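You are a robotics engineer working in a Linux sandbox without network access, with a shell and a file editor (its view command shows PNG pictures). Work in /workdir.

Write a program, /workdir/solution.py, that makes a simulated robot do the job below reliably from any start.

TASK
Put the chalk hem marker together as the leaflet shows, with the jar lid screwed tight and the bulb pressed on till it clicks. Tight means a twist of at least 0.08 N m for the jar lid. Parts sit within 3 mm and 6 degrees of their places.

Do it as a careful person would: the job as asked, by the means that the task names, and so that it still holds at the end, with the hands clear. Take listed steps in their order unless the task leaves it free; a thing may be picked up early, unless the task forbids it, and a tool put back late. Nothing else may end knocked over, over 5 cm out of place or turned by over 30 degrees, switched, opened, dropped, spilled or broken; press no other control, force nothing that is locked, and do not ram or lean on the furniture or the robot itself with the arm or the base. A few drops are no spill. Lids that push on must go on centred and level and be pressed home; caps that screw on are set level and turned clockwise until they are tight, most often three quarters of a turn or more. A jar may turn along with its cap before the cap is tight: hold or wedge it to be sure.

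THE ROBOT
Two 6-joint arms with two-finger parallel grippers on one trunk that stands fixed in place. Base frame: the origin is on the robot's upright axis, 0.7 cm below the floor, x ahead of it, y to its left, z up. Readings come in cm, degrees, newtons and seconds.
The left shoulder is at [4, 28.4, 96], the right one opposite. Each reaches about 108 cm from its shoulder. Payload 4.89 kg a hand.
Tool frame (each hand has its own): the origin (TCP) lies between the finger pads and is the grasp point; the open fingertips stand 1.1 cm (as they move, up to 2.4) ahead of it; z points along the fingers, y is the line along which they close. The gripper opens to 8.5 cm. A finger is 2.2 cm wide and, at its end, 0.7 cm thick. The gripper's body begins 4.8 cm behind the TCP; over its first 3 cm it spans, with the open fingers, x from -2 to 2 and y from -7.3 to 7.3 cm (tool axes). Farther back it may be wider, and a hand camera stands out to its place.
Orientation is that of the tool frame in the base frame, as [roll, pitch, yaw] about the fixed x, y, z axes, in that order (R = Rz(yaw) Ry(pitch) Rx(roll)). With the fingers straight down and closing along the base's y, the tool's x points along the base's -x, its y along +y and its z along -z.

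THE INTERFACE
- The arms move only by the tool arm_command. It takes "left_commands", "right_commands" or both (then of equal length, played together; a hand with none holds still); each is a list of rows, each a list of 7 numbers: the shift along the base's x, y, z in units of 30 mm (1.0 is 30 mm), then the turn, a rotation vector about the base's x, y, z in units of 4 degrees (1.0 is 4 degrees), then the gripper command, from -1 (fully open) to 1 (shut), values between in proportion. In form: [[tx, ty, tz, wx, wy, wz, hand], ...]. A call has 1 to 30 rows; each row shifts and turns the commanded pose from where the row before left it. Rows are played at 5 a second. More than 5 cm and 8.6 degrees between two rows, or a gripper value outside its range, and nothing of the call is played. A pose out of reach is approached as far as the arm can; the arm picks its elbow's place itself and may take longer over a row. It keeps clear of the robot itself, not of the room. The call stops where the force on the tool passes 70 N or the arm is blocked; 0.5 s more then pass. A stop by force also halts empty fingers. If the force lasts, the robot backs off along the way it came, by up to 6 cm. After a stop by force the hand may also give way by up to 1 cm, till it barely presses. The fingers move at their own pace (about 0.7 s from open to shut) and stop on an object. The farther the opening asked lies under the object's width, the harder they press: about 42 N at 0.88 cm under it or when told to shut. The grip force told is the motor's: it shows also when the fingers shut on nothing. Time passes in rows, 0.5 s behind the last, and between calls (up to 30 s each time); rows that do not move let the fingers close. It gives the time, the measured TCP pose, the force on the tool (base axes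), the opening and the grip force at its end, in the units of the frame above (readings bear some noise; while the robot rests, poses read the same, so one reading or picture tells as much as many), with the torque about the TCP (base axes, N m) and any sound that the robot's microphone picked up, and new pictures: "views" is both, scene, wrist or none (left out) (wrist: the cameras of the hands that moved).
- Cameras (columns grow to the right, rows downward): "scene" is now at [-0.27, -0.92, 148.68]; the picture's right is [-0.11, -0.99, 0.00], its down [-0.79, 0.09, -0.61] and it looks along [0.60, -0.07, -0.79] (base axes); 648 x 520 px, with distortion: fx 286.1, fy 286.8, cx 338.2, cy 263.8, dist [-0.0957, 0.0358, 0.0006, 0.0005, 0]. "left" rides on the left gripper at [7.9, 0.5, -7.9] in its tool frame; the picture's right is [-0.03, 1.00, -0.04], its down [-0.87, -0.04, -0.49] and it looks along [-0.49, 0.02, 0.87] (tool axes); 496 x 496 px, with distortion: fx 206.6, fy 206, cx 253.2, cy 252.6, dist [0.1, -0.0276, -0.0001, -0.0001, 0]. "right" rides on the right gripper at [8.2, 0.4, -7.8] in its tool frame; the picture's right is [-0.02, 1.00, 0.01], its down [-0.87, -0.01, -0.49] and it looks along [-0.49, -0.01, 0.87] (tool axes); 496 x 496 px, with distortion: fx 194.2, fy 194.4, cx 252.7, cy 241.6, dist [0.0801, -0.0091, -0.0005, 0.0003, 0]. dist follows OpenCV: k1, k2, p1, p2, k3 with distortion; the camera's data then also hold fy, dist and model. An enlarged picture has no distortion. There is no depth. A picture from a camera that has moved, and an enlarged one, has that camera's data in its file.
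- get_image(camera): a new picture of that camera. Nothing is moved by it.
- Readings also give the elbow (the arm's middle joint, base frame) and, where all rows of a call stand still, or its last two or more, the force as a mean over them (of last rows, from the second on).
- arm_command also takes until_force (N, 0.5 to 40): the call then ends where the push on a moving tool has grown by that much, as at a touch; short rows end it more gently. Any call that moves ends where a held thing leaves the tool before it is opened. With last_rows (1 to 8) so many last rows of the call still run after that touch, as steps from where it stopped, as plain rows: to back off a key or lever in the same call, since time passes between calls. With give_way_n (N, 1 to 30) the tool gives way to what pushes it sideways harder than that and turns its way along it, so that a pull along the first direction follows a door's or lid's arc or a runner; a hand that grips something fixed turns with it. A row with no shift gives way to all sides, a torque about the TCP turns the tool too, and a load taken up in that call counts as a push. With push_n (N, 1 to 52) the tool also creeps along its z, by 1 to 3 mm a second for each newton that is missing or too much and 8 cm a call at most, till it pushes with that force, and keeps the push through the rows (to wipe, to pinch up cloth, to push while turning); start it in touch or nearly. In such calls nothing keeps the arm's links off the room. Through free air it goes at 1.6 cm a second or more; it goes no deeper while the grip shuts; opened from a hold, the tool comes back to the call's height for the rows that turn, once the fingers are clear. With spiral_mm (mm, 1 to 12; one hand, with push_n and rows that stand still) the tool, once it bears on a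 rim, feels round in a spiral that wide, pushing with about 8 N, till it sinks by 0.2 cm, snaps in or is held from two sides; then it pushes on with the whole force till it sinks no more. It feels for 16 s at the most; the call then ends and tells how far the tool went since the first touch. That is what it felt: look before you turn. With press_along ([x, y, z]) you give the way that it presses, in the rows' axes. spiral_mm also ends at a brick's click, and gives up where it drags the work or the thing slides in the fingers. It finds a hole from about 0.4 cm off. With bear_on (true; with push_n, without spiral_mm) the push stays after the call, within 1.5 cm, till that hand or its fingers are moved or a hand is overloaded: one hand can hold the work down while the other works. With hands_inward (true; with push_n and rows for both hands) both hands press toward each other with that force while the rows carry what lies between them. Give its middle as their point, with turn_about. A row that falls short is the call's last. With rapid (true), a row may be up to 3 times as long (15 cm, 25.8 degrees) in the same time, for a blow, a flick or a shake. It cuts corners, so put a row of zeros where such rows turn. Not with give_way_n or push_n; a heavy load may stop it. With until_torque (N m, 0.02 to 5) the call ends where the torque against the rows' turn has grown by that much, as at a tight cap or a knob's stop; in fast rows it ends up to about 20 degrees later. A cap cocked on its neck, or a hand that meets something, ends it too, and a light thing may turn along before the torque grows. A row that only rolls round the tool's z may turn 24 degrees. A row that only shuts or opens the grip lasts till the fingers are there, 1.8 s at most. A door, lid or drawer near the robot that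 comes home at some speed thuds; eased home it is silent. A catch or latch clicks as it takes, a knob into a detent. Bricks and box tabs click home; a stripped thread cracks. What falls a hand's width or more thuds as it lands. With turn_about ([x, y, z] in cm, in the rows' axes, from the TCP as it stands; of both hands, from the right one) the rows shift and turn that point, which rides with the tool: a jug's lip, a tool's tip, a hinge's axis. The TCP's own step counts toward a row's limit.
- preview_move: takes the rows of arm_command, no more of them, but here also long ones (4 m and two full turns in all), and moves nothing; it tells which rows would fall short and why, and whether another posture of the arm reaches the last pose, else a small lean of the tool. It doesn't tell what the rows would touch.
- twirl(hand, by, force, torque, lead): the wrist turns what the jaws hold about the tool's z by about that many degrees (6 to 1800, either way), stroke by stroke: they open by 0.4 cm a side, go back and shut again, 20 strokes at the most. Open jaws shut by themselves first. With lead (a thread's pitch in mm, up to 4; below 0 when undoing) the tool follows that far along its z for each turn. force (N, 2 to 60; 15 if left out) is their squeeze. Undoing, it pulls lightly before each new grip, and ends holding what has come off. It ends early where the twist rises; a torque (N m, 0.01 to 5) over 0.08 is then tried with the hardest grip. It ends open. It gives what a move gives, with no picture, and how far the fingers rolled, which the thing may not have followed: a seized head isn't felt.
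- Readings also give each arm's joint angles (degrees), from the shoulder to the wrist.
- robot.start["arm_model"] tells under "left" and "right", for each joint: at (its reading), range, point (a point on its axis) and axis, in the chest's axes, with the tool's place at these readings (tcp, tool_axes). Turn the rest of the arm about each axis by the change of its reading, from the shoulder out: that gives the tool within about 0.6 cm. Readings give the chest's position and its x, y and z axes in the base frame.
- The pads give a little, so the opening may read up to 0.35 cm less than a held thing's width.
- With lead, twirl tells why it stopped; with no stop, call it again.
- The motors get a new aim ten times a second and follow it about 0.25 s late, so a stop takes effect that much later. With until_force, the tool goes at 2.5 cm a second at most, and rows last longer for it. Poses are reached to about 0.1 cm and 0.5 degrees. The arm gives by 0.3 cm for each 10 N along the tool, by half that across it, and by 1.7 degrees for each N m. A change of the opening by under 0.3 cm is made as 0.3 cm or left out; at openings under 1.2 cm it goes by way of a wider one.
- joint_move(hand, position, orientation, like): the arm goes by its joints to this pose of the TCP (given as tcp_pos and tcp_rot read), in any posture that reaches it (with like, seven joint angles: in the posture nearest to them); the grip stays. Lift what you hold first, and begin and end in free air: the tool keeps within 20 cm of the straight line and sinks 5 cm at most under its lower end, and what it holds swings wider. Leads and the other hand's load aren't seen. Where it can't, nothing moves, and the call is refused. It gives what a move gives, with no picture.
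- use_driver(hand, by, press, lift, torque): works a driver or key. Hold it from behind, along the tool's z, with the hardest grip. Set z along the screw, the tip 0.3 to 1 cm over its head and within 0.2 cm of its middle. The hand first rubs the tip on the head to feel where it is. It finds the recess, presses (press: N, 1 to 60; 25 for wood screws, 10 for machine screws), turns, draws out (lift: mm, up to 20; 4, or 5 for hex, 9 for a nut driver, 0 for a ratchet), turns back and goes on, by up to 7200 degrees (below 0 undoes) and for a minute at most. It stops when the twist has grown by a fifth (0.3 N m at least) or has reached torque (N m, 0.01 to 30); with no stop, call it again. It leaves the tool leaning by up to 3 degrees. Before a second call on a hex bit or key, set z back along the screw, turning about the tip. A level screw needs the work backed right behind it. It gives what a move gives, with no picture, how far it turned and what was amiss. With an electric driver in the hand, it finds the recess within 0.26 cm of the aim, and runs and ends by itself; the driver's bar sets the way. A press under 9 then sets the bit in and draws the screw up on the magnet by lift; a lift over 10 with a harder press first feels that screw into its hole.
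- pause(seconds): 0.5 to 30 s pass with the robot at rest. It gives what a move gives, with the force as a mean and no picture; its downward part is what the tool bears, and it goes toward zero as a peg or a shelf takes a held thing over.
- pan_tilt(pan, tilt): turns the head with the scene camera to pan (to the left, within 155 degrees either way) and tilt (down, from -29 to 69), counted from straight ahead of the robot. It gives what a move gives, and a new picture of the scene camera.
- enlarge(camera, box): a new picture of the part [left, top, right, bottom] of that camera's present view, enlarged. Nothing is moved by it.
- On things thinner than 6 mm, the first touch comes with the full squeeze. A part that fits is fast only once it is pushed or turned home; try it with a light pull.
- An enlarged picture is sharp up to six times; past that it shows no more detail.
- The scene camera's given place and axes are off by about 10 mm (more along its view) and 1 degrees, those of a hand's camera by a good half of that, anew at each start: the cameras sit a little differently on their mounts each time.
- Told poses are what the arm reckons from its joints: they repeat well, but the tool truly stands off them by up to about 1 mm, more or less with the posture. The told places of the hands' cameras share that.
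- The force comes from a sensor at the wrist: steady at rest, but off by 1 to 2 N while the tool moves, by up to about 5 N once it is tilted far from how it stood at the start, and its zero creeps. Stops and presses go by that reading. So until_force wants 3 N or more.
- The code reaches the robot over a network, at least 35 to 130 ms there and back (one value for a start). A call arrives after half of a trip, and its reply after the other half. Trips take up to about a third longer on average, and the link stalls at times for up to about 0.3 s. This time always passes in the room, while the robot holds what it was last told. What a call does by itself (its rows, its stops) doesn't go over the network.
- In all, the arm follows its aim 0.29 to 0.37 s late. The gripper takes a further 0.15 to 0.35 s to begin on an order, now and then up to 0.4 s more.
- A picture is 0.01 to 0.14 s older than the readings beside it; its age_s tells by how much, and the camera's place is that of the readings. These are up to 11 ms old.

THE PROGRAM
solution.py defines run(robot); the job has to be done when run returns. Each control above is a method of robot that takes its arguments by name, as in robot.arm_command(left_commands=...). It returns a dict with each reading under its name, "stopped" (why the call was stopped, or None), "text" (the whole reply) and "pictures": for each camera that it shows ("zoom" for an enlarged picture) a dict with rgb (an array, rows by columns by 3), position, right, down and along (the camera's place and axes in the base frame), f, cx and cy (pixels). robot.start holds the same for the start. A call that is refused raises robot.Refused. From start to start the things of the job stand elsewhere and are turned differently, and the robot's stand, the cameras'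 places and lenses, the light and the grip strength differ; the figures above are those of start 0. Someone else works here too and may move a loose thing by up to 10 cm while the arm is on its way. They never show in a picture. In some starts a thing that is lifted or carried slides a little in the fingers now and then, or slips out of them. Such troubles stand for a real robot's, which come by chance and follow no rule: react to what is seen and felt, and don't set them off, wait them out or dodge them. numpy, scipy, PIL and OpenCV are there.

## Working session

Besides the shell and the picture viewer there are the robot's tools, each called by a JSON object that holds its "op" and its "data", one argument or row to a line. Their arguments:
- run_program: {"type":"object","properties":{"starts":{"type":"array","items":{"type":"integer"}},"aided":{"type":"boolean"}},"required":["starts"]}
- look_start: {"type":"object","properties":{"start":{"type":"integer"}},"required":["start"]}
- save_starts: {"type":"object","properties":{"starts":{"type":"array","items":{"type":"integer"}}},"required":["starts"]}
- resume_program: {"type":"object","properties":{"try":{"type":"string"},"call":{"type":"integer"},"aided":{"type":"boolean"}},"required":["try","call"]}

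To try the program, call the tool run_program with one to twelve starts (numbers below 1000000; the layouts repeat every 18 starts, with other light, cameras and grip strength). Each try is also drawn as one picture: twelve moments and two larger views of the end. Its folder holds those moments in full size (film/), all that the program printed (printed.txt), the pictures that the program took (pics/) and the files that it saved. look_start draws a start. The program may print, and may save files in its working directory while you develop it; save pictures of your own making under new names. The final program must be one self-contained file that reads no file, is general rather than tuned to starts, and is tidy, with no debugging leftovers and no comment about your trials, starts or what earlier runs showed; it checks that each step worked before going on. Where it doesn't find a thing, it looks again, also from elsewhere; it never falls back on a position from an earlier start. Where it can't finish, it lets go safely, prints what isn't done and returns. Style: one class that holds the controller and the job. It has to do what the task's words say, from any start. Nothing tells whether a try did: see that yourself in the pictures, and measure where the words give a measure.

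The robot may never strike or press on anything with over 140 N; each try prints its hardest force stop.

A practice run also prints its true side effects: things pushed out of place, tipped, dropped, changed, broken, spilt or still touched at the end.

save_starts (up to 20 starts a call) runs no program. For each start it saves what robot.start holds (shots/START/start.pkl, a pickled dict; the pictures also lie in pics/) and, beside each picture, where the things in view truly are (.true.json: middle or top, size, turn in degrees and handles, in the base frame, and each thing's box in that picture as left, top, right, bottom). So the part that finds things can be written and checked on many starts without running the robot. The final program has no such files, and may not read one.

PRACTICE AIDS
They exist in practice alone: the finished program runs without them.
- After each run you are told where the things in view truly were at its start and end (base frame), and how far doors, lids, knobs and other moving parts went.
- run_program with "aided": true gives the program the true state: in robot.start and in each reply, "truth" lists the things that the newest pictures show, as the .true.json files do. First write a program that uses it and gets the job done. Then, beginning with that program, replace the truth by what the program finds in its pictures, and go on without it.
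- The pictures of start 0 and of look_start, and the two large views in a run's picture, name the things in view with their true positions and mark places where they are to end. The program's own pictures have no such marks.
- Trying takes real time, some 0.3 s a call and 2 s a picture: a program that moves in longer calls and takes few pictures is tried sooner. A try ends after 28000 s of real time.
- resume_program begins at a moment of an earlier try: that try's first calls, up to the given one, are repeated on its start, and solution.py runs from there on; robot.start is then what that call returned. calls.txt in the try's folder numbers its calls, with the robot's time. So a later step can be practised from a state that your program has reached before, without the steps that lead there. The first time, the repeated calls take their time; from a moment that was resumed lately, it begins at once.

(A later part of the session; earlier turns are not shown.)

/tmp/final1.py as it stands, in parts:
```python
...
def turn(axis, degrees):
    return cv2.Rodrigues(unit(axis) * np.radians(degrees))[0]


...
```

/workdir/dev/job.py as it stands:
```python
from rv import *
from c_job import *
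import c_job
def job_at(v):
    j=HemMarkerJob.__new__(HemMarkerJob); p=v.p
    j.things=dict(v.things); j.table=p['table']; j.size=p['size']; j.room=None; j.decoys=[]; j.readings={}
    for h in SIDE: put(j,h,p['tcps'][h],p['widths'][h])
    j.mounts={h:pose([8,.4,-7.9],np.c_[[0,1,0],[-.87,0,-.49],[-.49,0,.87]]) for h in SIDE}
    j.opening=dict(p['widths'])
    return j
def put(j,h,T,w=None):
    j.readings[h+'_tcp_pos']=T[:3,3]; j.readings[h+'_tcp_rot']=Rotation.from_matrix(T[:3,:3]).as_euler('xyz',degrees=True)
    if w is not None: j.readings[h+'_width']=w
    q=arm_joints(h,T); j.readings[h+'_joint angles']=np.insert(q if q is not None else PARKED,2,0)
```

{"op": "run_program", "data": {
  "starts": [3600,4501,5402,6303,7204,8105,9006,9907,10808,11709,12610,13511]
}}

```text
start 3600: the program ran to its end; ended at 547 s after 242 calls; force stops 0; side effects: none; picture: runs/026_start3600/film.png
truly, at the start (base frame, cm): hem marker foot middle [77.6, -5.7, 77.1], turned -7.0 degrees; ruled post middle [42.5, 12.1, 76.5], turned -19.0 degrees; nozzle slider middle [67.6, -18.3, 76.0], turned -67.0 degrees; chalk jar middle [59.4, -9.3, 77.0], turned -166.0 degrees; jar lid middle [51.3, -0.8, 75.9], turned -57.0 degrees; puffer bulb middle [83.4, -26.1, 76.5], turned -70.0 degrees; post rest middle [44.9, 12.2, 75.6], turned -47.0 degrees; black crepe swatch middle [85.8, -40.2, 76.4], turned -24.0 degrees; leaflet middle [94.5, 15.1, 88.6], turned -49.0 degrees; green satin swatch middle [91.7, -27.0, 76.4], turned -24.0 degrees
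truly, at the end (base frame, cm): hem marker foot middle [77.6, -5.7, 77.1], turned -7.0 degrees; ruled post middle [74.7, -5.4, 85.1], turned 173.0 degrees; nozzle slider middle [78.9, -5.9, 89.6], turned -7.0 degrees; chalk jar middle [80.5, -6.1, 90.9], turned 173.0 degrees; jar lid middle [80.6, -6.1, 93.5], turned 163.0 degrees; puffer bulb middle [80.7, -6.2, 96.4], turned -127.0 degrees
The post is on the foot.
The slider is on the post.
The jar is on the slider.
The lid is tight at 0.15 N m.
The lid is on the jar.
The bulb is on the lid.

start 4501: the program ran to its end; ended at 516 s after 217 calls; force stops 0; side effects: none; picture: runs/026_start4501/film.png
truly, at the start (base frame, cm): hem marker foot middle [54.8, 19.6, 76.4], turned -157.0 degrees; ruled post middle [40.5, 32.8, 76.0], turned -56.0 degrees; nozzle slider middle [69.2, 10.5, 75.2], turned 171.0 degrees; chalk jar middle [62.1, 2.9, 76.3], turned -100.0 degrees; jar lid middle [77.7, 0.4, 75.0], turned -146.0 degrees; puffer bulb middle [39.3, 13.2, 75.7], turned 19.0 degrees; leaflet middle [78.1, 38.1, 87.5], turned -43.0 degrees; black crepe swatch middle [76.1, -13.9, 75.5], turned -69.0 degrees; grey wool swatch middle [80.8, -21.1, 75.5], turned -69.0 degrees; post rest middle [43.0, 31.9, 74.6], turned -46.0 degrees; card rest middle [86.3, -14.6, 74.6], turned -69.0 degrees; green satin swatch middle [89.2, -9.0, 75.5], turned -69.0 degrees
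truly, at the end (base frame, cm): hem marker foot middle [54.8, 19.6, 76.4], turned -157.0 degrees; ruled post middle [57.6, 20.8, 84.8], turned -157.0 degrees; nozzle slider middle [53.5, 19.1, 89.4], turned -157.0 degrees; chalk jar middle [51.9, 18.4, 90.8], turned -67.0 degrees; jar lid middle [51.8, 18.4, 93.5], turned -25.0 degrees; puffer bulb middle [51.7, 18.3, 96.6], turned -64.0 degrees
The post is on the foot.
Trouble: the slider is not where it was.
The slider is on the post.
The jar is on the slider.
The lid is tight at 0.17 N m.
The lid is on the jar.
The bulb is on the lid.

start 5402: the program ran to its end; ended at 605 s after 240 calls; force stops 0; side effects: none; picture: runs/026_start5402/film.png
truly, at the start (base frame, cm): hem marker foot middle [58.4, 11.3, 75.5], turned -147.0 degrees; ruled post middle [44.8, 25.9, 75.2], turned -50.0 degrees; nozzle slider middle [71.5, -12.6, 74.4], turned 4.0 degrees; chalk jar middle [52.8, 1.6, 75.4], turned 174.0 degrees; jar lid middle [72.6, 0.9, 74.2], turned -107.0 degrees; puffer bulb middle [82.5, -2.5, 74.9], turned -170.0 degrees; leaflet middle [79.3, 28.7, 85.9], turned -51.0 degrees; post rest middle [45.0, 22.9, 73.8], turned -43.0 degrees; black crepe swatch middle [78.5, -28.8, 74.7], turned -56.0 degrees
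truly, at the end (base frame, cm): hem marker foot middle [58.5, 11.3, 75.5], turned -147.0 degrees; ruled post middle [60.9, 13.0, 83.7], turned -147.0 degrees; nozzle slider middle [57.3, 10.6, 88.3], turned -147.0 degrees; chalk jar middle [55.9, 9.7, 89.6], turned 123.0 degrees; jar lid middle [55.8, 9.7, 92.3], turned -169.0 degrees; puffer bulb middle [55.7, 9.6, 95.3], turned 128.0 degrees
The post is on the foot.
Trouble: the fingers did not close on the slider as they should.
The slider is on the post.
The jar is on the slider.
The lid is tight at 0.16 N m.
The lid is on the jar.
The bulb is on the lid.

start 6303: the program ran to its end; ended at 542 s after 223 calls; force stops 0; side effects: none; picture: runs/026_start6303/film.png
truly, at the start (base frame, cm): hem marker foot middle [67.5, -15.6, 75.7], turned -174.0 degrees; ruled post middle [62.3, -4.7, 75.5], turned -67.0 degrees; nozzle slider middle [57.1, -45.7, 74.6], turned -92.0 degrees; chalk jar middle [76.3, -37.5, 75.6], turned 105.0 degrees; jar lid middle [51.8, -14.4, 74.4], turned -179.0 degrees; puffer bulb middle [64.4, -28.9, 75.0], turned 89.0 degrees; post rest middle [65.4, -4.9, 74.1], turned -72.0 degrees; black crepe swatch middle [60.9, -68.0, 75.0], turned -57.0 degrees; green satin swatch middle [73.4, -59.9, 75.0], turned -57.0 degrees; card rest middle [71.6, -66.4, 74.0], turned -57.0 degrees; grey wool swatch middle [67.4, -74.5, 75.0], turned -57.0 degrees
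truly, at the end (base frame, cm): hem marker foot middle [67.5, -15.6, 75.7], turned -174.0 degrees; ruled post middle [70.5, -15.2, 83.9], turned -174.0 degrees; nozzle slider middle [66.2, -15.6, 88.4], turned -174.0 degrees; chalk jar middle [64.5, -15.8, 89.7], turned -175.0 degrees; jar lid middle [64.4, -15.8, 92.3], turned 47.0 degrees; puffer bulb middle [64.3, -15.8, 95.3], turned 146.0 degrees
The post is on the foot.
The slider is on the post.
The jar is on the slider.
Trouble: the lid is not where it was.
The lid is tight at 0.14 N m.
The lid is on the jar.
The bulb is on the lid.

start 7204: the program ran to its end; ended at 512 s after 222 calls; force stops 0; side effects: none; picture: runs/026_start7204/film.png
truly, at the start (base frame, cm): hem marker foot middle [62.6, -35.8, 75.7], turned 9.0 degrees; ruled post middle [62.8, -20.8, 75.4], turned -61.0 degrees; nozzle slider middle [42.7, -69.6, 74.5], turned -69.0 degrees; chalk jar middle [48.8, -45.7, 75.6], turned 61.0 degrees; jar lid middle [60.1, -66.6, 74.4], turned 174.0 degrees; puffer bulb middle [59.6, -60.2, 75.0], turned -124.0 degrees; post rest middle [63.5, -21.9, 74.0], turned -65.0 degrees; black crepe swatch middle [43.6, -83.1, 74.9], turned -82.0 degrees; green satin swatch middle [57.9, -81.0, 74.9], turned -82.0 degrees
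truly, at the end (base frame, cm): hem marker foot middle [62.6, -35.8, 75.7], turned 9.0 degrees; ruled post middle [59.6, -36.3, 83.9], turned -171.0 degrees; nozzle slider middle [63.9, -35.6, 88.5], turned 9.0 degrees; chalk jar middle [65.6, -35.3, 89.9], turned 9.0 degrees; jar lid middle [65.7, -35.3, 92.6], turned 135.0 degrees; puffer bulb middle [65.8, -35.3, 95.6], turned 174.0 degrees
The post is on the foot.
The slider is on the post.
The jar is on the slider.
The lid is tight at 0.14 N m.
The lid is on the jar.
The bulb is on the lid.

start 8105: the program ran to its end; ended at 504 s after 208 calls; force stops 0; side effects: none; picture: runs/026_start8105/film.png
truly, at the start (base frame, cm): hem marker foot middle [64.5, -34.6, 77.1], turned -88.0 degrees; ruled post middle [53.8, -20.8, 75.9], turned -80.0 degrees; nozzle slider middle [50.6, -55.8, 75.9], turned 63.0 degrees; chalk jar middle [57.2, -68.8, 77.0], turned -95.0 degrees; jar lid middle [51.1, -40.0, 75.8], turned -54.0 degrees; puffer bulb middle [48.0, -67.7, 76.4], turned 73.0 degrees; post rest middle [56.2, -21.7, 75.3], turned -53.0 degrees; green satin swatch middle [60.7, -82.5, 76.3], turned -85.0 degrees; black crepe swatch middle [46.0, -83.9, 76.3], turned -85.0 degrees; card rest middle [56.2, -87.4, 75.3], turned -85.0 degrees; red satin swatch middle [63.5, -91.2, 76.3], turned -85.0 degrees; leaflet middle [89.6, -39.4, 87.3], turned -79.0 degrees
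truly, at the end (base frame, cm): hem marker foot middle [64.5, -34.6, 77.1], turned -88.0 degrees; ruled post middle [64.3, -31.5, 85.6], turned -88.0 degrees; nozzle slider middle [64.4, -36.1, 90.4], turned -88.0 degrees; chalk jar middle [64.5, -37.8, 91.8], turned 2.0 degrees; jar lid middle [64.5, -37.9, 94.5], turned 52.0 degrees; puffer bulb middle [64.5, -38.0, 97.7], turned -166.0 degrees
The post is on the foot.
The slider is on the post.
The jar is on the slider.
The lid is tight at 0.17 N m.
The lid is on the jar.
The bulb is on the lid.

start 9006: the program ran to its end; ended at 534 s after 222 calls; force stops 0; side effects: none; picture: runs/026_start9006/film.png
truly, at the start (base frame, cm): hem marker foot middle [53.8, 12.7, 76.9], turned 13.0 degrees; ruled post middle [46.2, 27.1, 76.7], turned -37.0 degrees; nozzle slider middle [74.5, -12.2, 75.8], turned 103.0 degrees; chalk jar middle [78.4, 14.9, 76.9], turned -34.0 degrees; jar lid middle [81.5, -2.8, 75.7], turned 85.0 degrees; puffer bulb middle [70.6, 0.9, 76.3], turned -7.0 degrees; post rest middle [43.9, 25.8, 75.3], turned -59.0 degrees; leaflet middle [84.2, 35.5, 87.3], turned -60.0 degrees; black crepe swatch middle [88.7, -21.8, 76.1], turned -50.0 degrees
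truly, at the end (base frame, cm): hem marker foot middle [53.8, 12.7, 76.9], turned 13.0 degrees; ruled post middle [50.9, 12.0, 85.2], turned -168.0 degrees; nozzle slider middle [55.2, 12.9, 89.7], turned 12.0 degrees; chalk jar middle [56.8, 13.3, 91.1], turned -78.0 degrees; jar lid middle [56.9, 13.3, 93.7], turned -180.0 degrees; puffer bulb middle [57.0, 13.3, 96.7], turned -64.0 degrees
The post is on the foot.
The slider is on the post.
Trouble: the jar is not where it was.
The jar is on the slider.
The lid is tight at 0.14 N m.
The lid is on the jar.
The bulb is on the lid.

start 9907: the program ran to its end; ended at 509 s after 207 calls; force stops 0; side effects: none; picture: runs/026_start9907/film.png
truly, at the start (base frame, cm): hem marker foot middle [68.6, -42.3, 76.5], turned -161.0 degrees; ruled post middle [65.3, -18.6, 76.3], turned -73.0 degrees; nozzle slider middle [59.1, -31.7, 75.4], turned 10.0 degrees; chalk jar middle [68.0, -31.7, 76.5], turned -2.0 degrees; jar lid middle [49.9, -67.8, 75.3], turned 113.0 degrees; post rest middle [65.3, -18.6, 74.9], turned -73.0 degrees; black crepe swatch middle [50.8, -79.4, 75.9], turned -87.0 degrees
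truly, at the end (base frame, cm): hem marker foot middle [68.6, -42.3, 76.5], turned -161.0 degrees; ruled post middle [71.3, -41.3, 84.6], turned -161.0 degrees; nozzle slider middle [67.3, -42.6, 89.1], turned -161.0 degrees; chalk jar middle [65.7, -43.1, 90.4], turned -71.0 degrees; jar lid middle [65.6, -43.1, 93.0], turned -112.0 degrees; puffer bulb middle [65.5, -43.2, 96.0], turned 75.0 degrees
The post is on the foot.
The slider is on the post.
The jar is on the slider.
The lid is tight at 0.14 N m.
The lid is on the jar.
The bulb is on the lid.

start 10808: the program ran to its end; ended at 503 s after 214 calls; force stops 0; side effects: none; picture: runs/026_start10808/film.png
truly, at the start (base frame, cm): hem marker foot middle [46.2, 13.7, 76.8], turned 44.0 degrees; ruled post middle [39.8, 20.6, 76.5], turned -48.0 degrees; nozzle slider middle [58.5, -0.9, 75.6], turned -78.0 degrees; chalk jar middle [67.0, 8.9, 76.7], turned 157.0 degrees; jar lid middle [88.7, -9.1, 75.5], turned -62.0 degrees; puffer bulb middle [66.6, 22.0, 76.1], turned -142.0 degrees; leaflet middle [88.0, 26.9, 87.8], turned -38.0 degrees; post rest middle [39.8, 20.6, 75.1], turned -48.0 degrees; black crepe swatch middle [75.6, -26.0, 76.0], turned -59.0 degrees
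truly, at the end (base frame, cm): hem marker foot middle [46.2, 13.7, 76.8], turned 44.0 degrees; ruled post middle [44.0, 11.5, 85.1], turned 44.0 degrees; nozzle slider middle [47.2, 14.6, 89.8], turned 44.0 degrees; chalk jar middle [48.4, 15.8, 91.2], turned 134.0 degrees; jar lid middle [48.5, 15.9, 93.9], turned -148.0 degrees; puffer bulb middle [48.6, 15.9, 97.0], turned -149.0 degrees
The post is on the foot.
The slider is on the post.
The jar is on the slider.
The lid is tight at 0.16 N m.
The lid is on the jar.
The bulb is on the lid.

start 11709: the program ran to its end; ended at 561 s after 243 calls; force stops 0; side effects: none; picture: runs/026_start11709/film.png
truly, at the start (base frame, cm): hem marker foot middle [68.4, 2.4, 76.2], turned 114.0 degrees; ruled post middle [54.0, 10.2, 74.6], turned -58.0 degrees; nozzle slider middle [99.6, -8.7, 75.0], turned 82.0 degrees; chalk jar middle [64.2, -14.8, 76.1], turned -93.0 degrees; jar lid middle [80.8, 5.7, 74.9], turned -2.0 degrees; puffer bulb middle [85.9, -17.6, 75.5], turned -93.0 degrees; post rest middle [54.8, 16.8, 74.5], turned -66.0 degrees; leaflet middle [93.0, 23.1, 86.2], turned -66.0 degrees; black crepe swatch middle [85.9, -37.4, 75.3], turned -40.0 degrees
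truly, at the end (base frame, cm): hem marker foot middle [68.4, 2.4, 76.2], turned 114.0 degrees; ruled post middle [69.7, -0.4, 84.6], turned -66.0 degrees; nozzle slider middle [67.9, 3.7, 89.2], turned 114.0 degrees; chalk jar middle [67.2, 5.2, 90.6], turned -156.0 degrees; jar lid middle [67.2, 5.3, 93.3], turned 97.0 degrees; puffer bulb middle [67.1, 5.4, 96.4], turned -43.0 degrees
The post is on the foot.
The slider is on the post.
The jar is on the slider.
The lid is tight at 0.15 N m.
The lid is on the jar.
The bulb is on the lid.

start 12610: the program ran to its end; ended at 498 s after 205 calls; force stops 0; side effects: none; picture: runs/026_start12610/film.png
truly, at the start (base frame, cm): hem marker foot middle [55.7, 3.2, 77.0], turned -56.0 degrees; ruled post middle [51.4, 19.3, 76.9], turned 116.0 degrees; nozzle slider middle [63.7, -14.4, 75.9], turned -88.0 degrees; chalk jar middle [83.0, -4.9, 77.0], turned -111.0 degrees; jar lid middle [74.4, 2.1, 75.8], turned 140.0 degrees; puffer bulb middle [77.9, -19.9, 76.4], turned -141.0 degrees; post rest middle [51.8, 22.3, 75.5], turned -51.0 degrees; black crepe swatch middle [84.4, -28.4, 76.3], turned -62.0 degrees; leaflet middle [90.3, 22.3, 88.9], turned -50.0 degrees; grey wool swatch middle [90.0, -34.9, 76.3], turned -62.0 degrees
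truly, at the end (base frame, cm): hem marker foot middle [55.7, 3.2, 77.0], turned -56.0 degrees; ruled post middle [54.0, 5.7, 85.1], turned 124.0 degrees; nozzle slider middle [56.4, 2.1, 89.5], turned -56.0 degrees; chalk jar middle [57.4, 0.8, 90.9], turned -56.0 degrees; jar lid middle [57.4, 0.7, 93.5], turned 87.0 degrees; puffer bulb middle [57.5, 0.6, 96.4], turned 163.0 degrees
The post is on the foot.
The slider is on the post.
The jar is on the slider.
The lid is tight at 0.14 N m.
The lid is on the jar.
The bulb is on the lid.

start 13511: the program ran to its end; ended at 526 s after 239 calls; force stops 0; side effects: none; picture: runs/026_start13511/film.png
truly, at the start (base frame, cm): hem marker foot middle [68.6, 8.4, 77.3], turned 167.0 degrees; ruled post middle [44.0, 18.4, 76.4], turned -52.0 degrees; nozzle slider middle [73.8, -15.0, 76.1], turned 110.0 degrees; chalk jar middle [64.8, -2.2, 77.2], turned -55.0 degrees; jar lid middle [89.6, -8.3, 76.0], turned -107.0 degrees; puffer bulb middle [83.0, -11.9, 76.6], turned 6.0 degrees; post rest middle [48.6, 15.1, 75.6], turned -15.0 degrees; leaflet middle [89.0, 29.6, 87.5], turned -37.0 degrees
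truly, at the end (base frame, cm): hem marker foot middle [68.6, 8.4, 77.3], turned 167.0 degrees; ruled post middle [71.6, 7.7, 85.8], turned -13.0 degrees; nozzle slider middle [67.2, 8.7, 90.6], turned 167.0 degrees; chalk jar middle [65.5, 9.0, 92.0], turned -103.0 degrees; jar lid middle [65.4, 9.0, 94.7], turned 64.0 degrees; puffer bulb middle [65.3, 9.0, 97.8], turned -73.0 degrees
The post is on the foot.
The slider is on the post.
The jar is on the slider.
The lid is tight at 0.17 N m.
The lid is on the jar.
The bulb is on the lid.
```

```bash
cd /workdir && cat dev/judge.py | head -30; python dev/judge.py 026 | cut -c1-200; ls runs/026_start13511 runs/026_start13511/film | tr '\n' ' '
```

```text
"""Judges the end state from the last truths that an aided run logged."""
from job import *
for d in sorted(glob.glob(f'/workdir/runs/{sys.argv[1]}*/views.pkl')):
    run=d.split('/')[-2]; L=load(run); S={}
    for p in L: S.update(p['truth'])
    f=S[NAMES['foot']]; s=f['size'][0]/15.69; F=from_truth(FOOT,f,s)
    print(run[-3:],' '.join(f"{n} {(carry(inv(F.T),S[NAMES[n]]['centre'])/s).round(2)} {S[NAMES[n]]['tilt']}" for n in ('post','slider','jar','lid','bulb')))
runs/026_start13511: calls.txt film film.png pics printed.txt solution.py  runs/026_start13511/film: 00_0s.png 01_18s.png 02_39s.png 03_50s.png 04_76s.png 05_101s.png 06_147s.png 07_192s.png 08_244s.png 09_311s.png 10_461s.png 11_526s.png 
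```

View /workdir/runs/026_start13511/film.png

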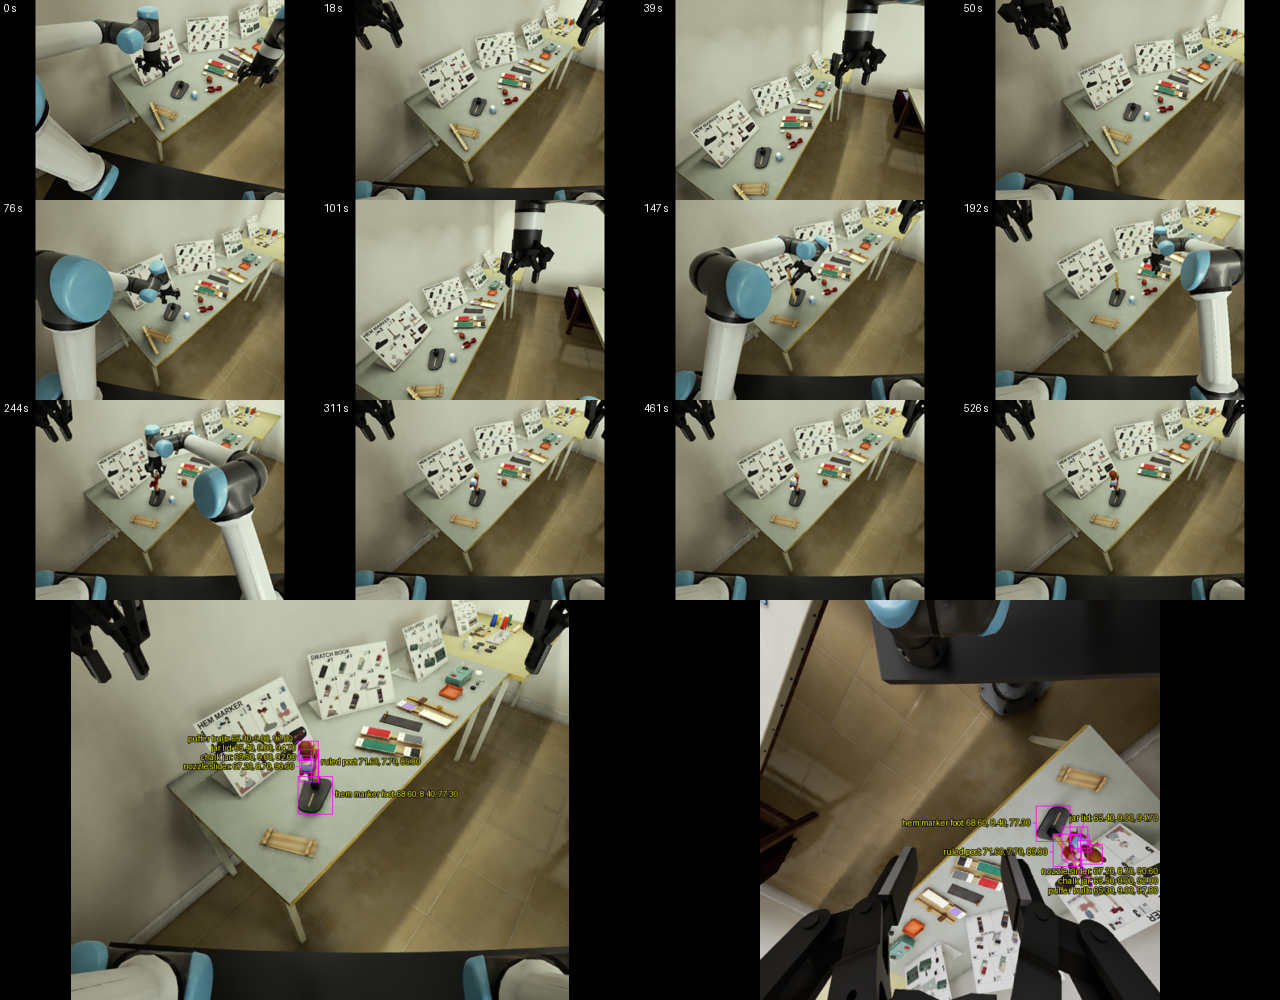

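{"op": "run_program", "data": {
  "starts": [14412,15313,16214,17115,18016,18917]
}}

```text
start 14412: the program ran to its end; ended at 589 s after 244 calls; force stops 0; side effects: none; picture: runs/027_start14412/film.png
truly, at the start (base frame, cm): hem marker foot middle [48.4, -0.8, 75.7], turned 168.0 degrees; ruled post middle [52.1, 29.2, 75.3], turned -76.0 degrees; nozzle slider middle [62.1, 16.1, 74.5], turned 25.0 degrees; chalk jar middle [60.3, -16.3, 75.6], turned 138.0 degrees; jar lid middle [53.9, -15.8, 74.4], turned -121.0 degrees; puffer bulb middle [41.1, 20.5, 75.0], turned 61.0 degrees; post rest middle [57.5, 30.1, 74.0], turned -74.0 degrees; green satin swatch middle [59.1, -34.2, 74.8], turned -107.0 degrees; red satin swatch middle [58.5, -42.8, 74.8], turned -107.0 degrees; leaflet middle [83.9, 5.6, 85.8], turned -102.0 degrees; card rest middle [53.4, -36.9, 74.0], turned -107.0 degrees; leaflet middle [78.4, -57.2, 85.8], turned -96.0 degrees; black crepe swatch middle [45.8, -30.3, 74.8], turned -107.0 degrees; grey wool swatch middle [45.2, -38.8, 74.8], turned -107.0 degrees; swatch book back middle [45.3, -54.1, 75.3], turned -117.0 degrees
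truly, at the end (base frame, cm): hem marker foot middle [48.4, -0.8, 75.7], turned 168.0 degrees; ruled post middle [51.3, -1.5, 83.8], turned 168.0 degrees; nozzle slider middle [47.1, -0.5, 88.2], turned 167.0 degrees; chalk jar middle [45.5, -0.2, 89.6], turned 167.0 degrees; jar lid middle [45.4, -0.2, 92.2], turned -73.0 degrees; puffer bulb middle [45.3, -0.2, 95.2], turned -26.0 degrees
Trouble: the post slipped out of the fingers.
The post is on the foot.
The slider is on the post.
The jar is on the slider.
The lid is tight at 0.15 N m.
The lid is on the jar.
The bulb is on the lid.

start 15313: the program ran to its end; ended at 546 s after 239 calls; force stops 0; side effects: none; picture: runs/027_start15313/film.png
truly, at the start (base frame, cm): hem marker foot middle [34.1, 14.9, 77.0], turned 112.0 degrees; ruled post middle [51.9, 35.0, 76.6], turned -89.0 degrees; nozzle slider middle [56.4, 9.8, 75.8], turned 22.0 degrees; chalk jar middle [44.6, -13.0, 76.9], turned 56.0 degrees; jar lid middle [38.7, -15.8, 75.7], turned -70.0 degrees; puffer bulb middle [34.6, -8.7, 76.3], turned -96.0 degrees; post rest middle [53.8, 34.9, 75.2], turned -98.0 degrees; green satin swatch middle [43.0, -32.8, 76.1], turned -94.0 degrees; leaflet middle [77.4, 5.2, 87.4], turned -86.0 degrees; red satin swatch middle [44.3, -41.4, 76.1], turned -94.0 degrees; card rest middle [38.0, -36.7, 75.2], turned -94.0 degrees; black crepe swatch middle [28.9, -31.9, 76.1], turned -94.0 degrees
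truly, at the end (base frame, cm): hem marker foot middle [34.1, 14.8, 77.0], turned 112.0 degrees; ruled post middle [35.2, 11.9, 85.6], turned -68.0 degrees; nozzle slider middle [33.5, 16.1, 90.3], turned 112.0 degrees; chalk jar middle [32.8, 17.7, 91.7], turned 112.0 degrees; jar lid middle [32.7, 17.8, 94.5], turned -67.0 degrees; puffer bulb middle [32.7, 17.9, 97.6], turned -118.0 degrees
The post is on the foot.
Trouble: the slider is not where it was.
The slider is on the post.
The jar is on the slider.
The lid is tight at 0.15 N m.
The lid is on the jar.
The bulb is on the lid.

start 16214: the program ran to its end; ended at 494 s after 205 calls; force stops 0; side effects: none; picture: runs/027_start16214/film.png
truly, at the start (base frame, cm): hem marker foot middle [60.0, 15.4, 75.7], turned 130.0 degrees; ruled post middle [44.9, 24.2, 75.1], turned -48.0 degrees; nozzle slider middle [71.5, -15.7, 74.6], turned -131.0 degrees; chalk jar middle [75.8, 3.1, 75.6], turned 141.0 degrees; jar lid middle [56.2, 0.9, 74.4], turned -92.0 degrees; puffer bulb middle [78.9, -19.2, 75.0], turned 173.0 degrees; post rest middle [45.2, 27.3, 74.0], turned -30.0 degrees; leaflet middle [84.2, 30.3, 86.5], turned -44.0 degrees; black crepe swatch middle [87.4, -26.8, 74.9], turned -41.0 degrees
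truly, at the end (base frame, cm): hem marker foot middle [60.0, 15.4, 75.7], turned 130.0 degrees; ruled post middle [62.0, 13.0, 84.2], turned -50.0 degrees; nozzle slider middle [59.0, 16.4, 88.8], turned 130.0 degrees; chalk jar middle [57.9, 17.7, 90.2], turned -140.0 degrees; jar lid middle [57.8, 17.7, 93.0], turned 134.0 degrees; puffer bulb middle [57.7, 17.8, 96.0], turned -95.0 degrees
The post is on the foot.
The slider is on the post.
The jar is on the slider.
The lid is tight at 0.14 N m.
The lid is on the jar.
The bulb is on the lid.

start 17115: the program ran to its end; ended at 528 s after 244 calls; force stops 0; side effects: none; picture: runs/027_start17115/film.png
truly, at the start (base frame, cm): hem marker foot middle [57.1, 4.8, 76.0], turned -125.0 degrees; ruled post middle [48.7, 17.9, 75.2], turned -46.0 degrees; nozzle slider middle [73.6, -14.6, 74.8], turned -64.0 degrees; chalk jar middle [79.2, -9.3, 75.9], turned -42.0 degrees; jar lid middle [86.9, -4.5, 74.7], turned -52.0 degrees; puffer bulb middle [72.8, 18.6, 75.3], turned 57.0 degrees; leaflet middle [82.8, 31.1, 86.2], turned -49.0 degrees; post rest middle [49.4, 20.0, 74.3], turned -20.0 degrees; black crepe swatch middle [84.9, -20.9, 75.1], turned -51.0 degrees
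truly, at the end (base frame, cm): hem marker foot middle [57.1, 4.8, 76.0], turned -125.0 degrees; ruled post middle [58.8, 7.3, 84.2], turned -125.0 degrees; nozzle slider middle [56.2, 3.7, 88.7], turned -125.0 degrees; chalk jar middle [55.3, 2.4, 90.1], turned -35.0 degrees; jar lid middle [55.2, 2.3, 92.7], turned 133.0 degrees; puffer bulb middle [55.2, 2.2, 95.7], turned 45.0 degrees
The post is on the foot.
The slider is on the post.
The jar is on the slider.
The lid is tight at 0.17 N m.
The lid is on the jar.
The bulb is on the lid.

start 18016: the program ran to its end; ended at 508 s after 210 calls; force stops 0; side effects: none; picture: runs/027_start18016/film.png
truly, at the start (base frame, cm): hem marker foot middle [58.6, 19.9, 76.2], turned -47.0 degrees; ruled post middle [40.0, 26.2, 75.8], turned -43.0 degrees; nozzle slider middle [49.0, 9.4, 75.0], turned -59.0 degrees; chalk jar middle [70.3, 7.5, 76.1], turned 135.0 degrees; jar lid middle [70.6, 1.4, 74.8], turned 122.0 degrees; puffer bulb middle [82.2, 4.0, 75.5], turned -11.0 degrees; leaflet middle [80.6, 36.4, 86.2], turned -33.0 degrees; black crepe swatch middle [79.9, -21.0, 75.3], turned -32.0 degrees; green satin swatch middle [87.6, -8.7, 75.3], turned -32.0 degrees; card rest middle [88.6, -15.1, 74.4], turned -32.0 degrees; grey wool swatch middle [88.2, -23.9, 75.3], turned -32.0 degrees; red satin swatch middle [95.9, -11.7, 75.3], turned -32.0 degrees; post rest middle [36.7, 25.1, 74.4], turned -36.0 degrees
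truly, at the end (base frame, cm): hem marker foot middle [58.6, 19.9, 76.2], turned -47.0 degrees; ruled post middle [56.4, 22.1, 84.8], turned -47.0 degrees; nozzle slider middle [59.6, 18.8, 89.5], turned -46.0 degrees; chalk jar middle [60.8, 17.6, 91.0], turned -136.0 degrees; jar lid middle [60.9, 17.5, 93.8], turned -124.0 degrees; puffer bulb middle [60.9, 17.4, 96.9], turned -72.0 degrees
The post is on the foot.
The slider is on the post.
The jar is on the slider.
The lid is tight at 0.15 N m.
The lid is on the jar.
The bulb is on the lid.

start 18917: the program ran to its end; ended at 543 s after 234 calls; force stops 0; side effects: none; picture: runs/027_start18917/film.png
truly, at the start (base frame, cm): hem marker foot middle [69.0, 10.3, 76.9], turned -71.0 degrees; ruled post middle [57.4, 31.5, 76.7], turned -46.0 degrees; nozzle slider middle [55.4, 7.7, 75.8], turned 135.0 degrees; chalk jar middle [79.2, 15.9, 76.8], turned -159.0 degrees; jar lid middle [75.3, -2.2, 75.6], turned 0.0 degrees; puffer bulb middle [76.8, -15.2, 76.3], turned 44.0 degrees; post rest middle [54.5, 30.8, 75.3], turned -39.0 degrees; leaflet middle [89.7, 31.5, 86.8], turned -58.0 degrees; black crepe swatch middle [83.9, -26.5, 76.2], turned -29.0 degrees
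truly, at the end (base frame, cm): hem marker foot middle [69.0, 10.3, 76.9], turned -71.0 degrees; ruled post middle [68.0, 13.1, 85.0], turned -71.0 degrees; nozzle slider middle [69.5, 9.1, 89.5], turned -70.0 degrees; chalk jar middle [70.1, 7.5, 90.8], turned -160.0 degrees; jar lid middle [70.1, 7.4, 93.4], turned -111.0 degrees; puffer bulb middle [70.2, 7.3, 96.4], turned 137.0 degrees
The post is on the foot.
Trouble: the slider slipped out of the fingers.
The slider is on the post.
The jar is on the slider.
The lid is tight at 0.14 N m.
The lid is on the jar.
The bulb is on the lid.
```

```bash
cd /workdir && python - <<'EOF'
import numpy as np, solution as S
D='''77.6 -5.7 77.1 -7 74.7 -5.4 85.1 173 78.9 -5.9 89.6 -7 80.5 -6.1 90.9 173 80.6 -6.1 93.5 0 80.7 -6.2 96.4 0
54.8 19.6 76.4 -157 57.6 20.8 84.8 -157 53.5 19.1 89.4 -157 51.9 18.4 90.8 -67 51.8 18.4 93.5 0 51.7 18.3 96.6 0
58.5 11.3 75.5 -147 60.9 13.0 83.7 -147 57.3 10.6 88.3 -147 55.9 9.7 89.6 123 55.8 9.7 92.3 0 55.7 9.6 95.3 0
67.5 -15.6 75.7 -174 70.5 -15.2 83.9 -174 66.2 -15.6 88.4 -174 64.5 -15.8 89.7 -175 64.4 -15.8 92.3 0 64.3 -15.8 95.3 0
62.6 -35.8 75.7 9 59.6 -36.3 83.9 -171 63.9 -35.6 88.5 9 65.6 -35.3 89.9 9 65.7 -35.3 92.6 0 65.8 -35.3 95.6 0
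64.5 -34.6 77.1 -88 64.3 -31.5 85.6 -88 64.4 -36.1 90.4 -88 64.5 -37.8 91.8 2 64.5 -37.9 94.5 0 64.5 -38.0 97.7 0
53.8 12.7 76.9 13 50.9 12.0 85.2 -168 55.2 12.9 89.7 12 56.8 13.3 91.1 -78 56.9 13.3 93.7 0 57.0 13.3 96.7 0
68.6 -42.3 76.5 -161 71.3 -41.3 84.6 -161 67.3 -42.6 89.1 -161 65.7 -43.1 90.4 -71 65.6 -43.1 93.0 0 65.5 -43.2 96.0 0
46.2 13.7 76.8 44 44.0 11.5 85.1 44 47.2 14.6 89.8 44 48.4 15.8 91.2 134 48.5 15.9 93.9 0 48.6 15.9 97.0 0
68.4 2.4 76.2 114 69.7 -0.4 84.6 -66 67.9 3.7 89.2 114 67.2 5.2 90.6 -156 67.2 5.3 93.3 0 67.1 5.4 96.4 0
55.7 3.2 77.0 -56 54.0 5.7 85.1 124 56.4 2.1 89.5 -56 57.4 0.8 90.9 -56 57.4 0.7 93.5 0 57.5 0.6 96.4 0
68.6 8.4 77.3 167 71.6 7.7 85.8 -13 67.2 8.7 90.6 167 65.5 9.0 92.0 -103 65.4 9.0 94.7 0 65.3 9.0 97.8 0
48.4 -0.8 75.7 168 51.3 -1.5 83.8 168 47.1 -0.5 88.2 167 45.5 -0.2 89.6 167 45.4 -0.2 92.2 0 45.3 -0.2 95.2 0
34.1 14.8 77.0 112 35.2 11.9 85.6 -68 33.5 16.1 90.3 112 32.8 17.7 91.7 112 32.7 17.8 94.5 0 32.7 17.9 97.6 0
60.0 15.4 75.7 130 62.0 13.0 84.2 -50 59.0 16.4 88.8 130 57.9 17.7 90.2 -140 57.8 17.7 93.0 0 57.7 17.8 96.0 0
57.1 4.8 76.0 -125 58.8 7.3 84.2 -125 56.2 3.7 88.7 -125 55.3 2.4 90.1 -35 55.2 2.3 92.7 0 55.2 2.2 95.7 0
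58.6 19.9 76.2 -47 56.4 22.1 84.8 -47 59.6 18.8 89.5 -46 60.8 17.6 91.0 -136 60.9 17.5 93.8 0 60.9 17.4 96.9 0
69.0 10.3 76.9 -71 68.0 13.1 85.0 -71 69.5 9.1 89.5 -70 70.1 7.5 90.8 -160 70.1 7.4 93.4 0 70.2 7.3 96.4 0'''
A=np.array(D.split(),float).reshape(18,6,4)
for k,st in enumerate(S.STEPS):
    nom=st.place+st.part.middle-st.seat.middle; E=[]
    for a in A:
        s=(a[1,2]-a[0,2])/8.235
        E.append((a[k+1,:3]-a[k,:3])@S.turn(S.Z,a[0,3])-nom*s)
    E=np.array(E)*10; p=360/st.part.spins; y=np.abs((A[:,k+1,3]-A[:,0,3]+p/2)%p-p/2).max() if k<3 else '-'
    print(st.part.name,'mean mm',E.mean(0).round(1),'spread',E.std(0).round(1),'max',np.linalg.norm(E,axis=1).max().round(1),'yaw',y)
EOF
grep -h "INSPECT jar" runs/024*/log.txt | awk '{printf "%s/%s/%s ",$7,$9,$11}'; echo; grep -h -B14 "INSPECT jar" runs/024_start18[03]/log.txt | grep "push_n': 10" | sed 's/.*F /F /' | cut -c1-100; cmp solution.py /tmp/final1.py && echo unchanged; cat runs/02[67]*/printed.txt | grep "Trouble\|tight" | sort | uniq -c
```

```text
post mean mm [ 1.  -0.3  0. ] spread [0.4 0.5 0. ] max 1.9 yaw 1.0
slider mean mm [ 0.4 -0.1 -1.2] spread [0.4 0.6 0.7] max 2.5 yaw 1.0
jar mean mm [ 0.7  0.3 -2.7] spread [0.4 0.3 0.4] max 3.6 yaw 1.0
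lid mean mm [ 1.  -0.1 -0.1] spread [0.2 0.3 0.4] max 1.5 yaw -
bulb mean mm [1.1 0.  0.1] spread [0.2 0.5 0.5] max 1.7 yaw -
0.04/-0.20/0.11 0.04/-0.21/0.24 0.01/-0.25/0.38 0.04/-0.21/0.25 0.06/-0.20/0.05 0.03/-0.23/0.46 0.08/-0.27/0.23 0.04/-0.23/0.47 0.08/-0.22/0.30 0.05/-0.21/0.29 0.06/-0.23/0.26 
F [2.7, 0.0, 9.0] M [0.0, 0.2, 0.01] w 3.12 above -0.50 aside 0.12  
F [-2.1, 0.5, 8.8] M [0.09, -0.15, 0.03] w 3.17 above -0.30 aside 0.01  
unchanged
      7 The lid is tight at 0.14 N m.
      5 The lid is tight at 0.15 N m.
      2 The lid is tight at 0.16 N m.
      4 The lid is tight at 0.17 N m.
      1 Trouble: the fingers did not close on the slider as they should.
      1 Trouble: the jar is not where it was.
      1 Trouble: the lid is not where it was.
      1 Trouble: the post slipped out of the fingers.
      2 Trouble: the slider is not where it was.
      1 Trouble: the slider slipped out of the fingers.
```

```bash
cd /workdir && cmp solution.py /tmp/final1.py && echo same && wc -l solution.py && python -c "import ast;ast.parse(open('solution.py').read());print('ok')" && grep -nE "open\(|pickle|truth|imwrite|\.save\(" solution.py; ls; ls start0 start0/pics; sed -n 1,140p solution.py
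```

```text
same
1659 solution.py
ok
__pycache__
build.sh
dev
mos.py
pics
runs
shots
solution.py
src
start0
start0:
pics

start0/pics:
000_left.json
000_left.png
000_right.json
000_right.png
000_scene.json
000_scene.png
"""Puts a chalk hem marker together: post, slider, jar, lid and bulb, in that order.

Each part is a small solid model. It is found by colour and outline, and placed
exactly by fitting its edges to the pictures. Lengths are in cm, angles in degrees.
"""
from copy import copy
from functools import lru_cache
from itertools import product
from types import SimpleNamespace as Record

import cv2
import numpy as np
from numpy.linalg import inv, norm
from scipy.spatial import ConvexHull
from scipy.spatial.transform import Rotation

X, Y, Z = np.eye(3)


# ---------------------------------------------------------------- poses

def unit(v):
    return np.asarray(v, float) / (norm(v, axis=-1, keepdims=True) + 1e-12)


def turn(axis, degrees):
    return cv2.Rodrigues(unit(axis) * np.radians(degrees))[0]


def turn_vector(R):
    return Rotation.from_matrix(R).as_rotvec(degrees=True)


def angle(a, b):
    return np.degrees(np.arccos(np.clip(unit(a) @ unit(b), -1, 1)))


def swing(a, b):
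    """The smallest turn that takes direction a to direction b."""
    axis = np.cross(a, b)
    return turn(axis if norm(axis) > 1e-9 else np.cross(a, [1, 0, 1e-3]), angle(a, b))


def pose(p=(0, 0, 0), R=np.eye(3)):
    T = np.eye(4)
    T[:3, :3], T[:3, 3] = R, p
    return T


def carry(T, points):
    return np.asarray(points) @ T[:3, :3].T + T[:3, 3]


def about(point, R):
    """The motion that turns by R about a point."""
    return pose(point - R @ point, R)


def alike(A, B, distance, degrees):
    """Whether two poses lie within this distance and this turn of each other."""
    return norm((A - B)[:3, 3]) < distance and norm(turn_vector(A[:3, :3] @ B[:3, :3].T)) < degrees


# ---------------------------------------------------------------- the arms

SIDE = {'left': 1, 'right': -1}
UPPER_ARM, FOREARM, WRIST, TOOL, ARM_OFFSET = 42.5, 39.2, 10.0, 24.2, 13.4
JOINT_RANGE = np.array([[-110, 75], [-70, 110], [4, 158], [-62, 268], [12, 168], [-174, 174]])
PARKED = np.array([0., -15, 70, 55, 90, 0])
DOWN = np.diag([-1., 1, -1])
WIDEST = 8.5


def shoulder(hand):
    return np.array([6, 42 * SIDE[hand], 96.])


def arm_posture(hand, joints):
    """The tool's pose, and the corners of the arm from the shoulder to the wrist."""
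    side = SIDE[hand]
    q1, q2, q3, q4, q5, q6 = np.radians(joints)
    out = np.array([np.cos(q1), -side * np.sin(q1), 0])
    inward = side * np.array([out[1], -out[0], 0])
    elbow = shoulder(hand) + UPPER_ARM * (np.sin(q2) * out + np.cos(q2) * Z)
    wrist = elbow + FOREARM * (np.sin(q2 + q3) * out + np.cos(q2 + q3) * Z)
    pitch = q2 + q3 - q4
    link = np.cos(pitch) * out - np.sin(pitch) * Z
    z = np.cos(q5) * inward - np.sin(q5) * (np.cos(pitch) * Z + np.sin(pitch) * out)
    x = side * np.cross(z, link) * np.sin(q6) - link * np.cos(q6)
    aside = ARM_OFFSET * inward
    corners = [shoulder(hand) + aside, elbow + aside, elbow, wrist, wrist + aside,
               wrist + aside + WRIST * link]
    return pose(corners[-1] + TOOL * z, np.c_[x, np.cross(z, x), z]), np.array(corners)


def arm_joints(hand, T):
    """The joint angles, elbow up, that give the tool this pose; None if out of reach."""
    side, z = SIDE[hand], T[:3, 2]
    centre = T[:3, 3] - TOOL * z - shoulder(hand)
    if norm(centre[:2]) < 2 * ARM_OFFSET:
        return None
    heading = np.arctan2(centre[1], centre[0]) + np.arcsin(side * ARM_OFFSET / norm(centre[:2]))
    out = np.array([np.cos(heading), np.sin(heading), 0])
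    pitch = np.arctan2(-z @ out, -z[2])
    link = np.cos(pitch) * out - np.sin(pitch) * Z
    far, high = (centre - WRIST * link) @ out, (centre - WRIST * link)[2]
    bend = (far ** 2 + high ** 2 - UPPER_ARM ** 2 - FOREARM ** 2) / (2 * UPPER_ARM * FOREARM)
    if abs(bend) > 1:
        return None
    q3 = np.arccos(bend)
    q2 = np.arctan2(far, high) - np.arctan2(FOREARM * np.sin(q3), UPPER_ARM + FOREARM * bend)
    q5 = np.arccos(np.clip(side * (z[0] * out[1] - z[1] * out[0]), -1, 1))
    q6 = np.arctan2(-side * link @ T[:3, 1], -link @ T[:3, 0])
    joints = np.degrees([-side * heading, q2, q3, q2 + q3 - pitch, q5, q6])
    return joints if leeway(joints) > 0 else None


def leeway(joints):
    return min((joints - JOINT_RANGE[:, 0]).min(), (JOINT_RANGE[:, 1] - joints).min())


def fingertip(width):
    """How far the fingertips stand ahead of the TCP at this opening."""
    return np.sqrt(32.66 - (width / 2 - .5) ** 2) - 3.25


# ---------------------------------------------------------------- solid models

def rect(wide, deep, z, x=0., y=0.):
    return [(x + i * wide / 2, y + j * deep / 2, z) for i in (-1, 1) for j in (-1, 1)]


def box(wide, deep, low, high, x=0., y=0.):
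    return rect(wide, deep, low, x, y) + rect(wide, deep, high, x, y)


def ring(radius, z, x=0., y=0., n=28):
    return [(x + radius * np.cos(a), y + radius * np.sin(a), z) for a in np.arange(n) * 2 * np.pi / n]
```

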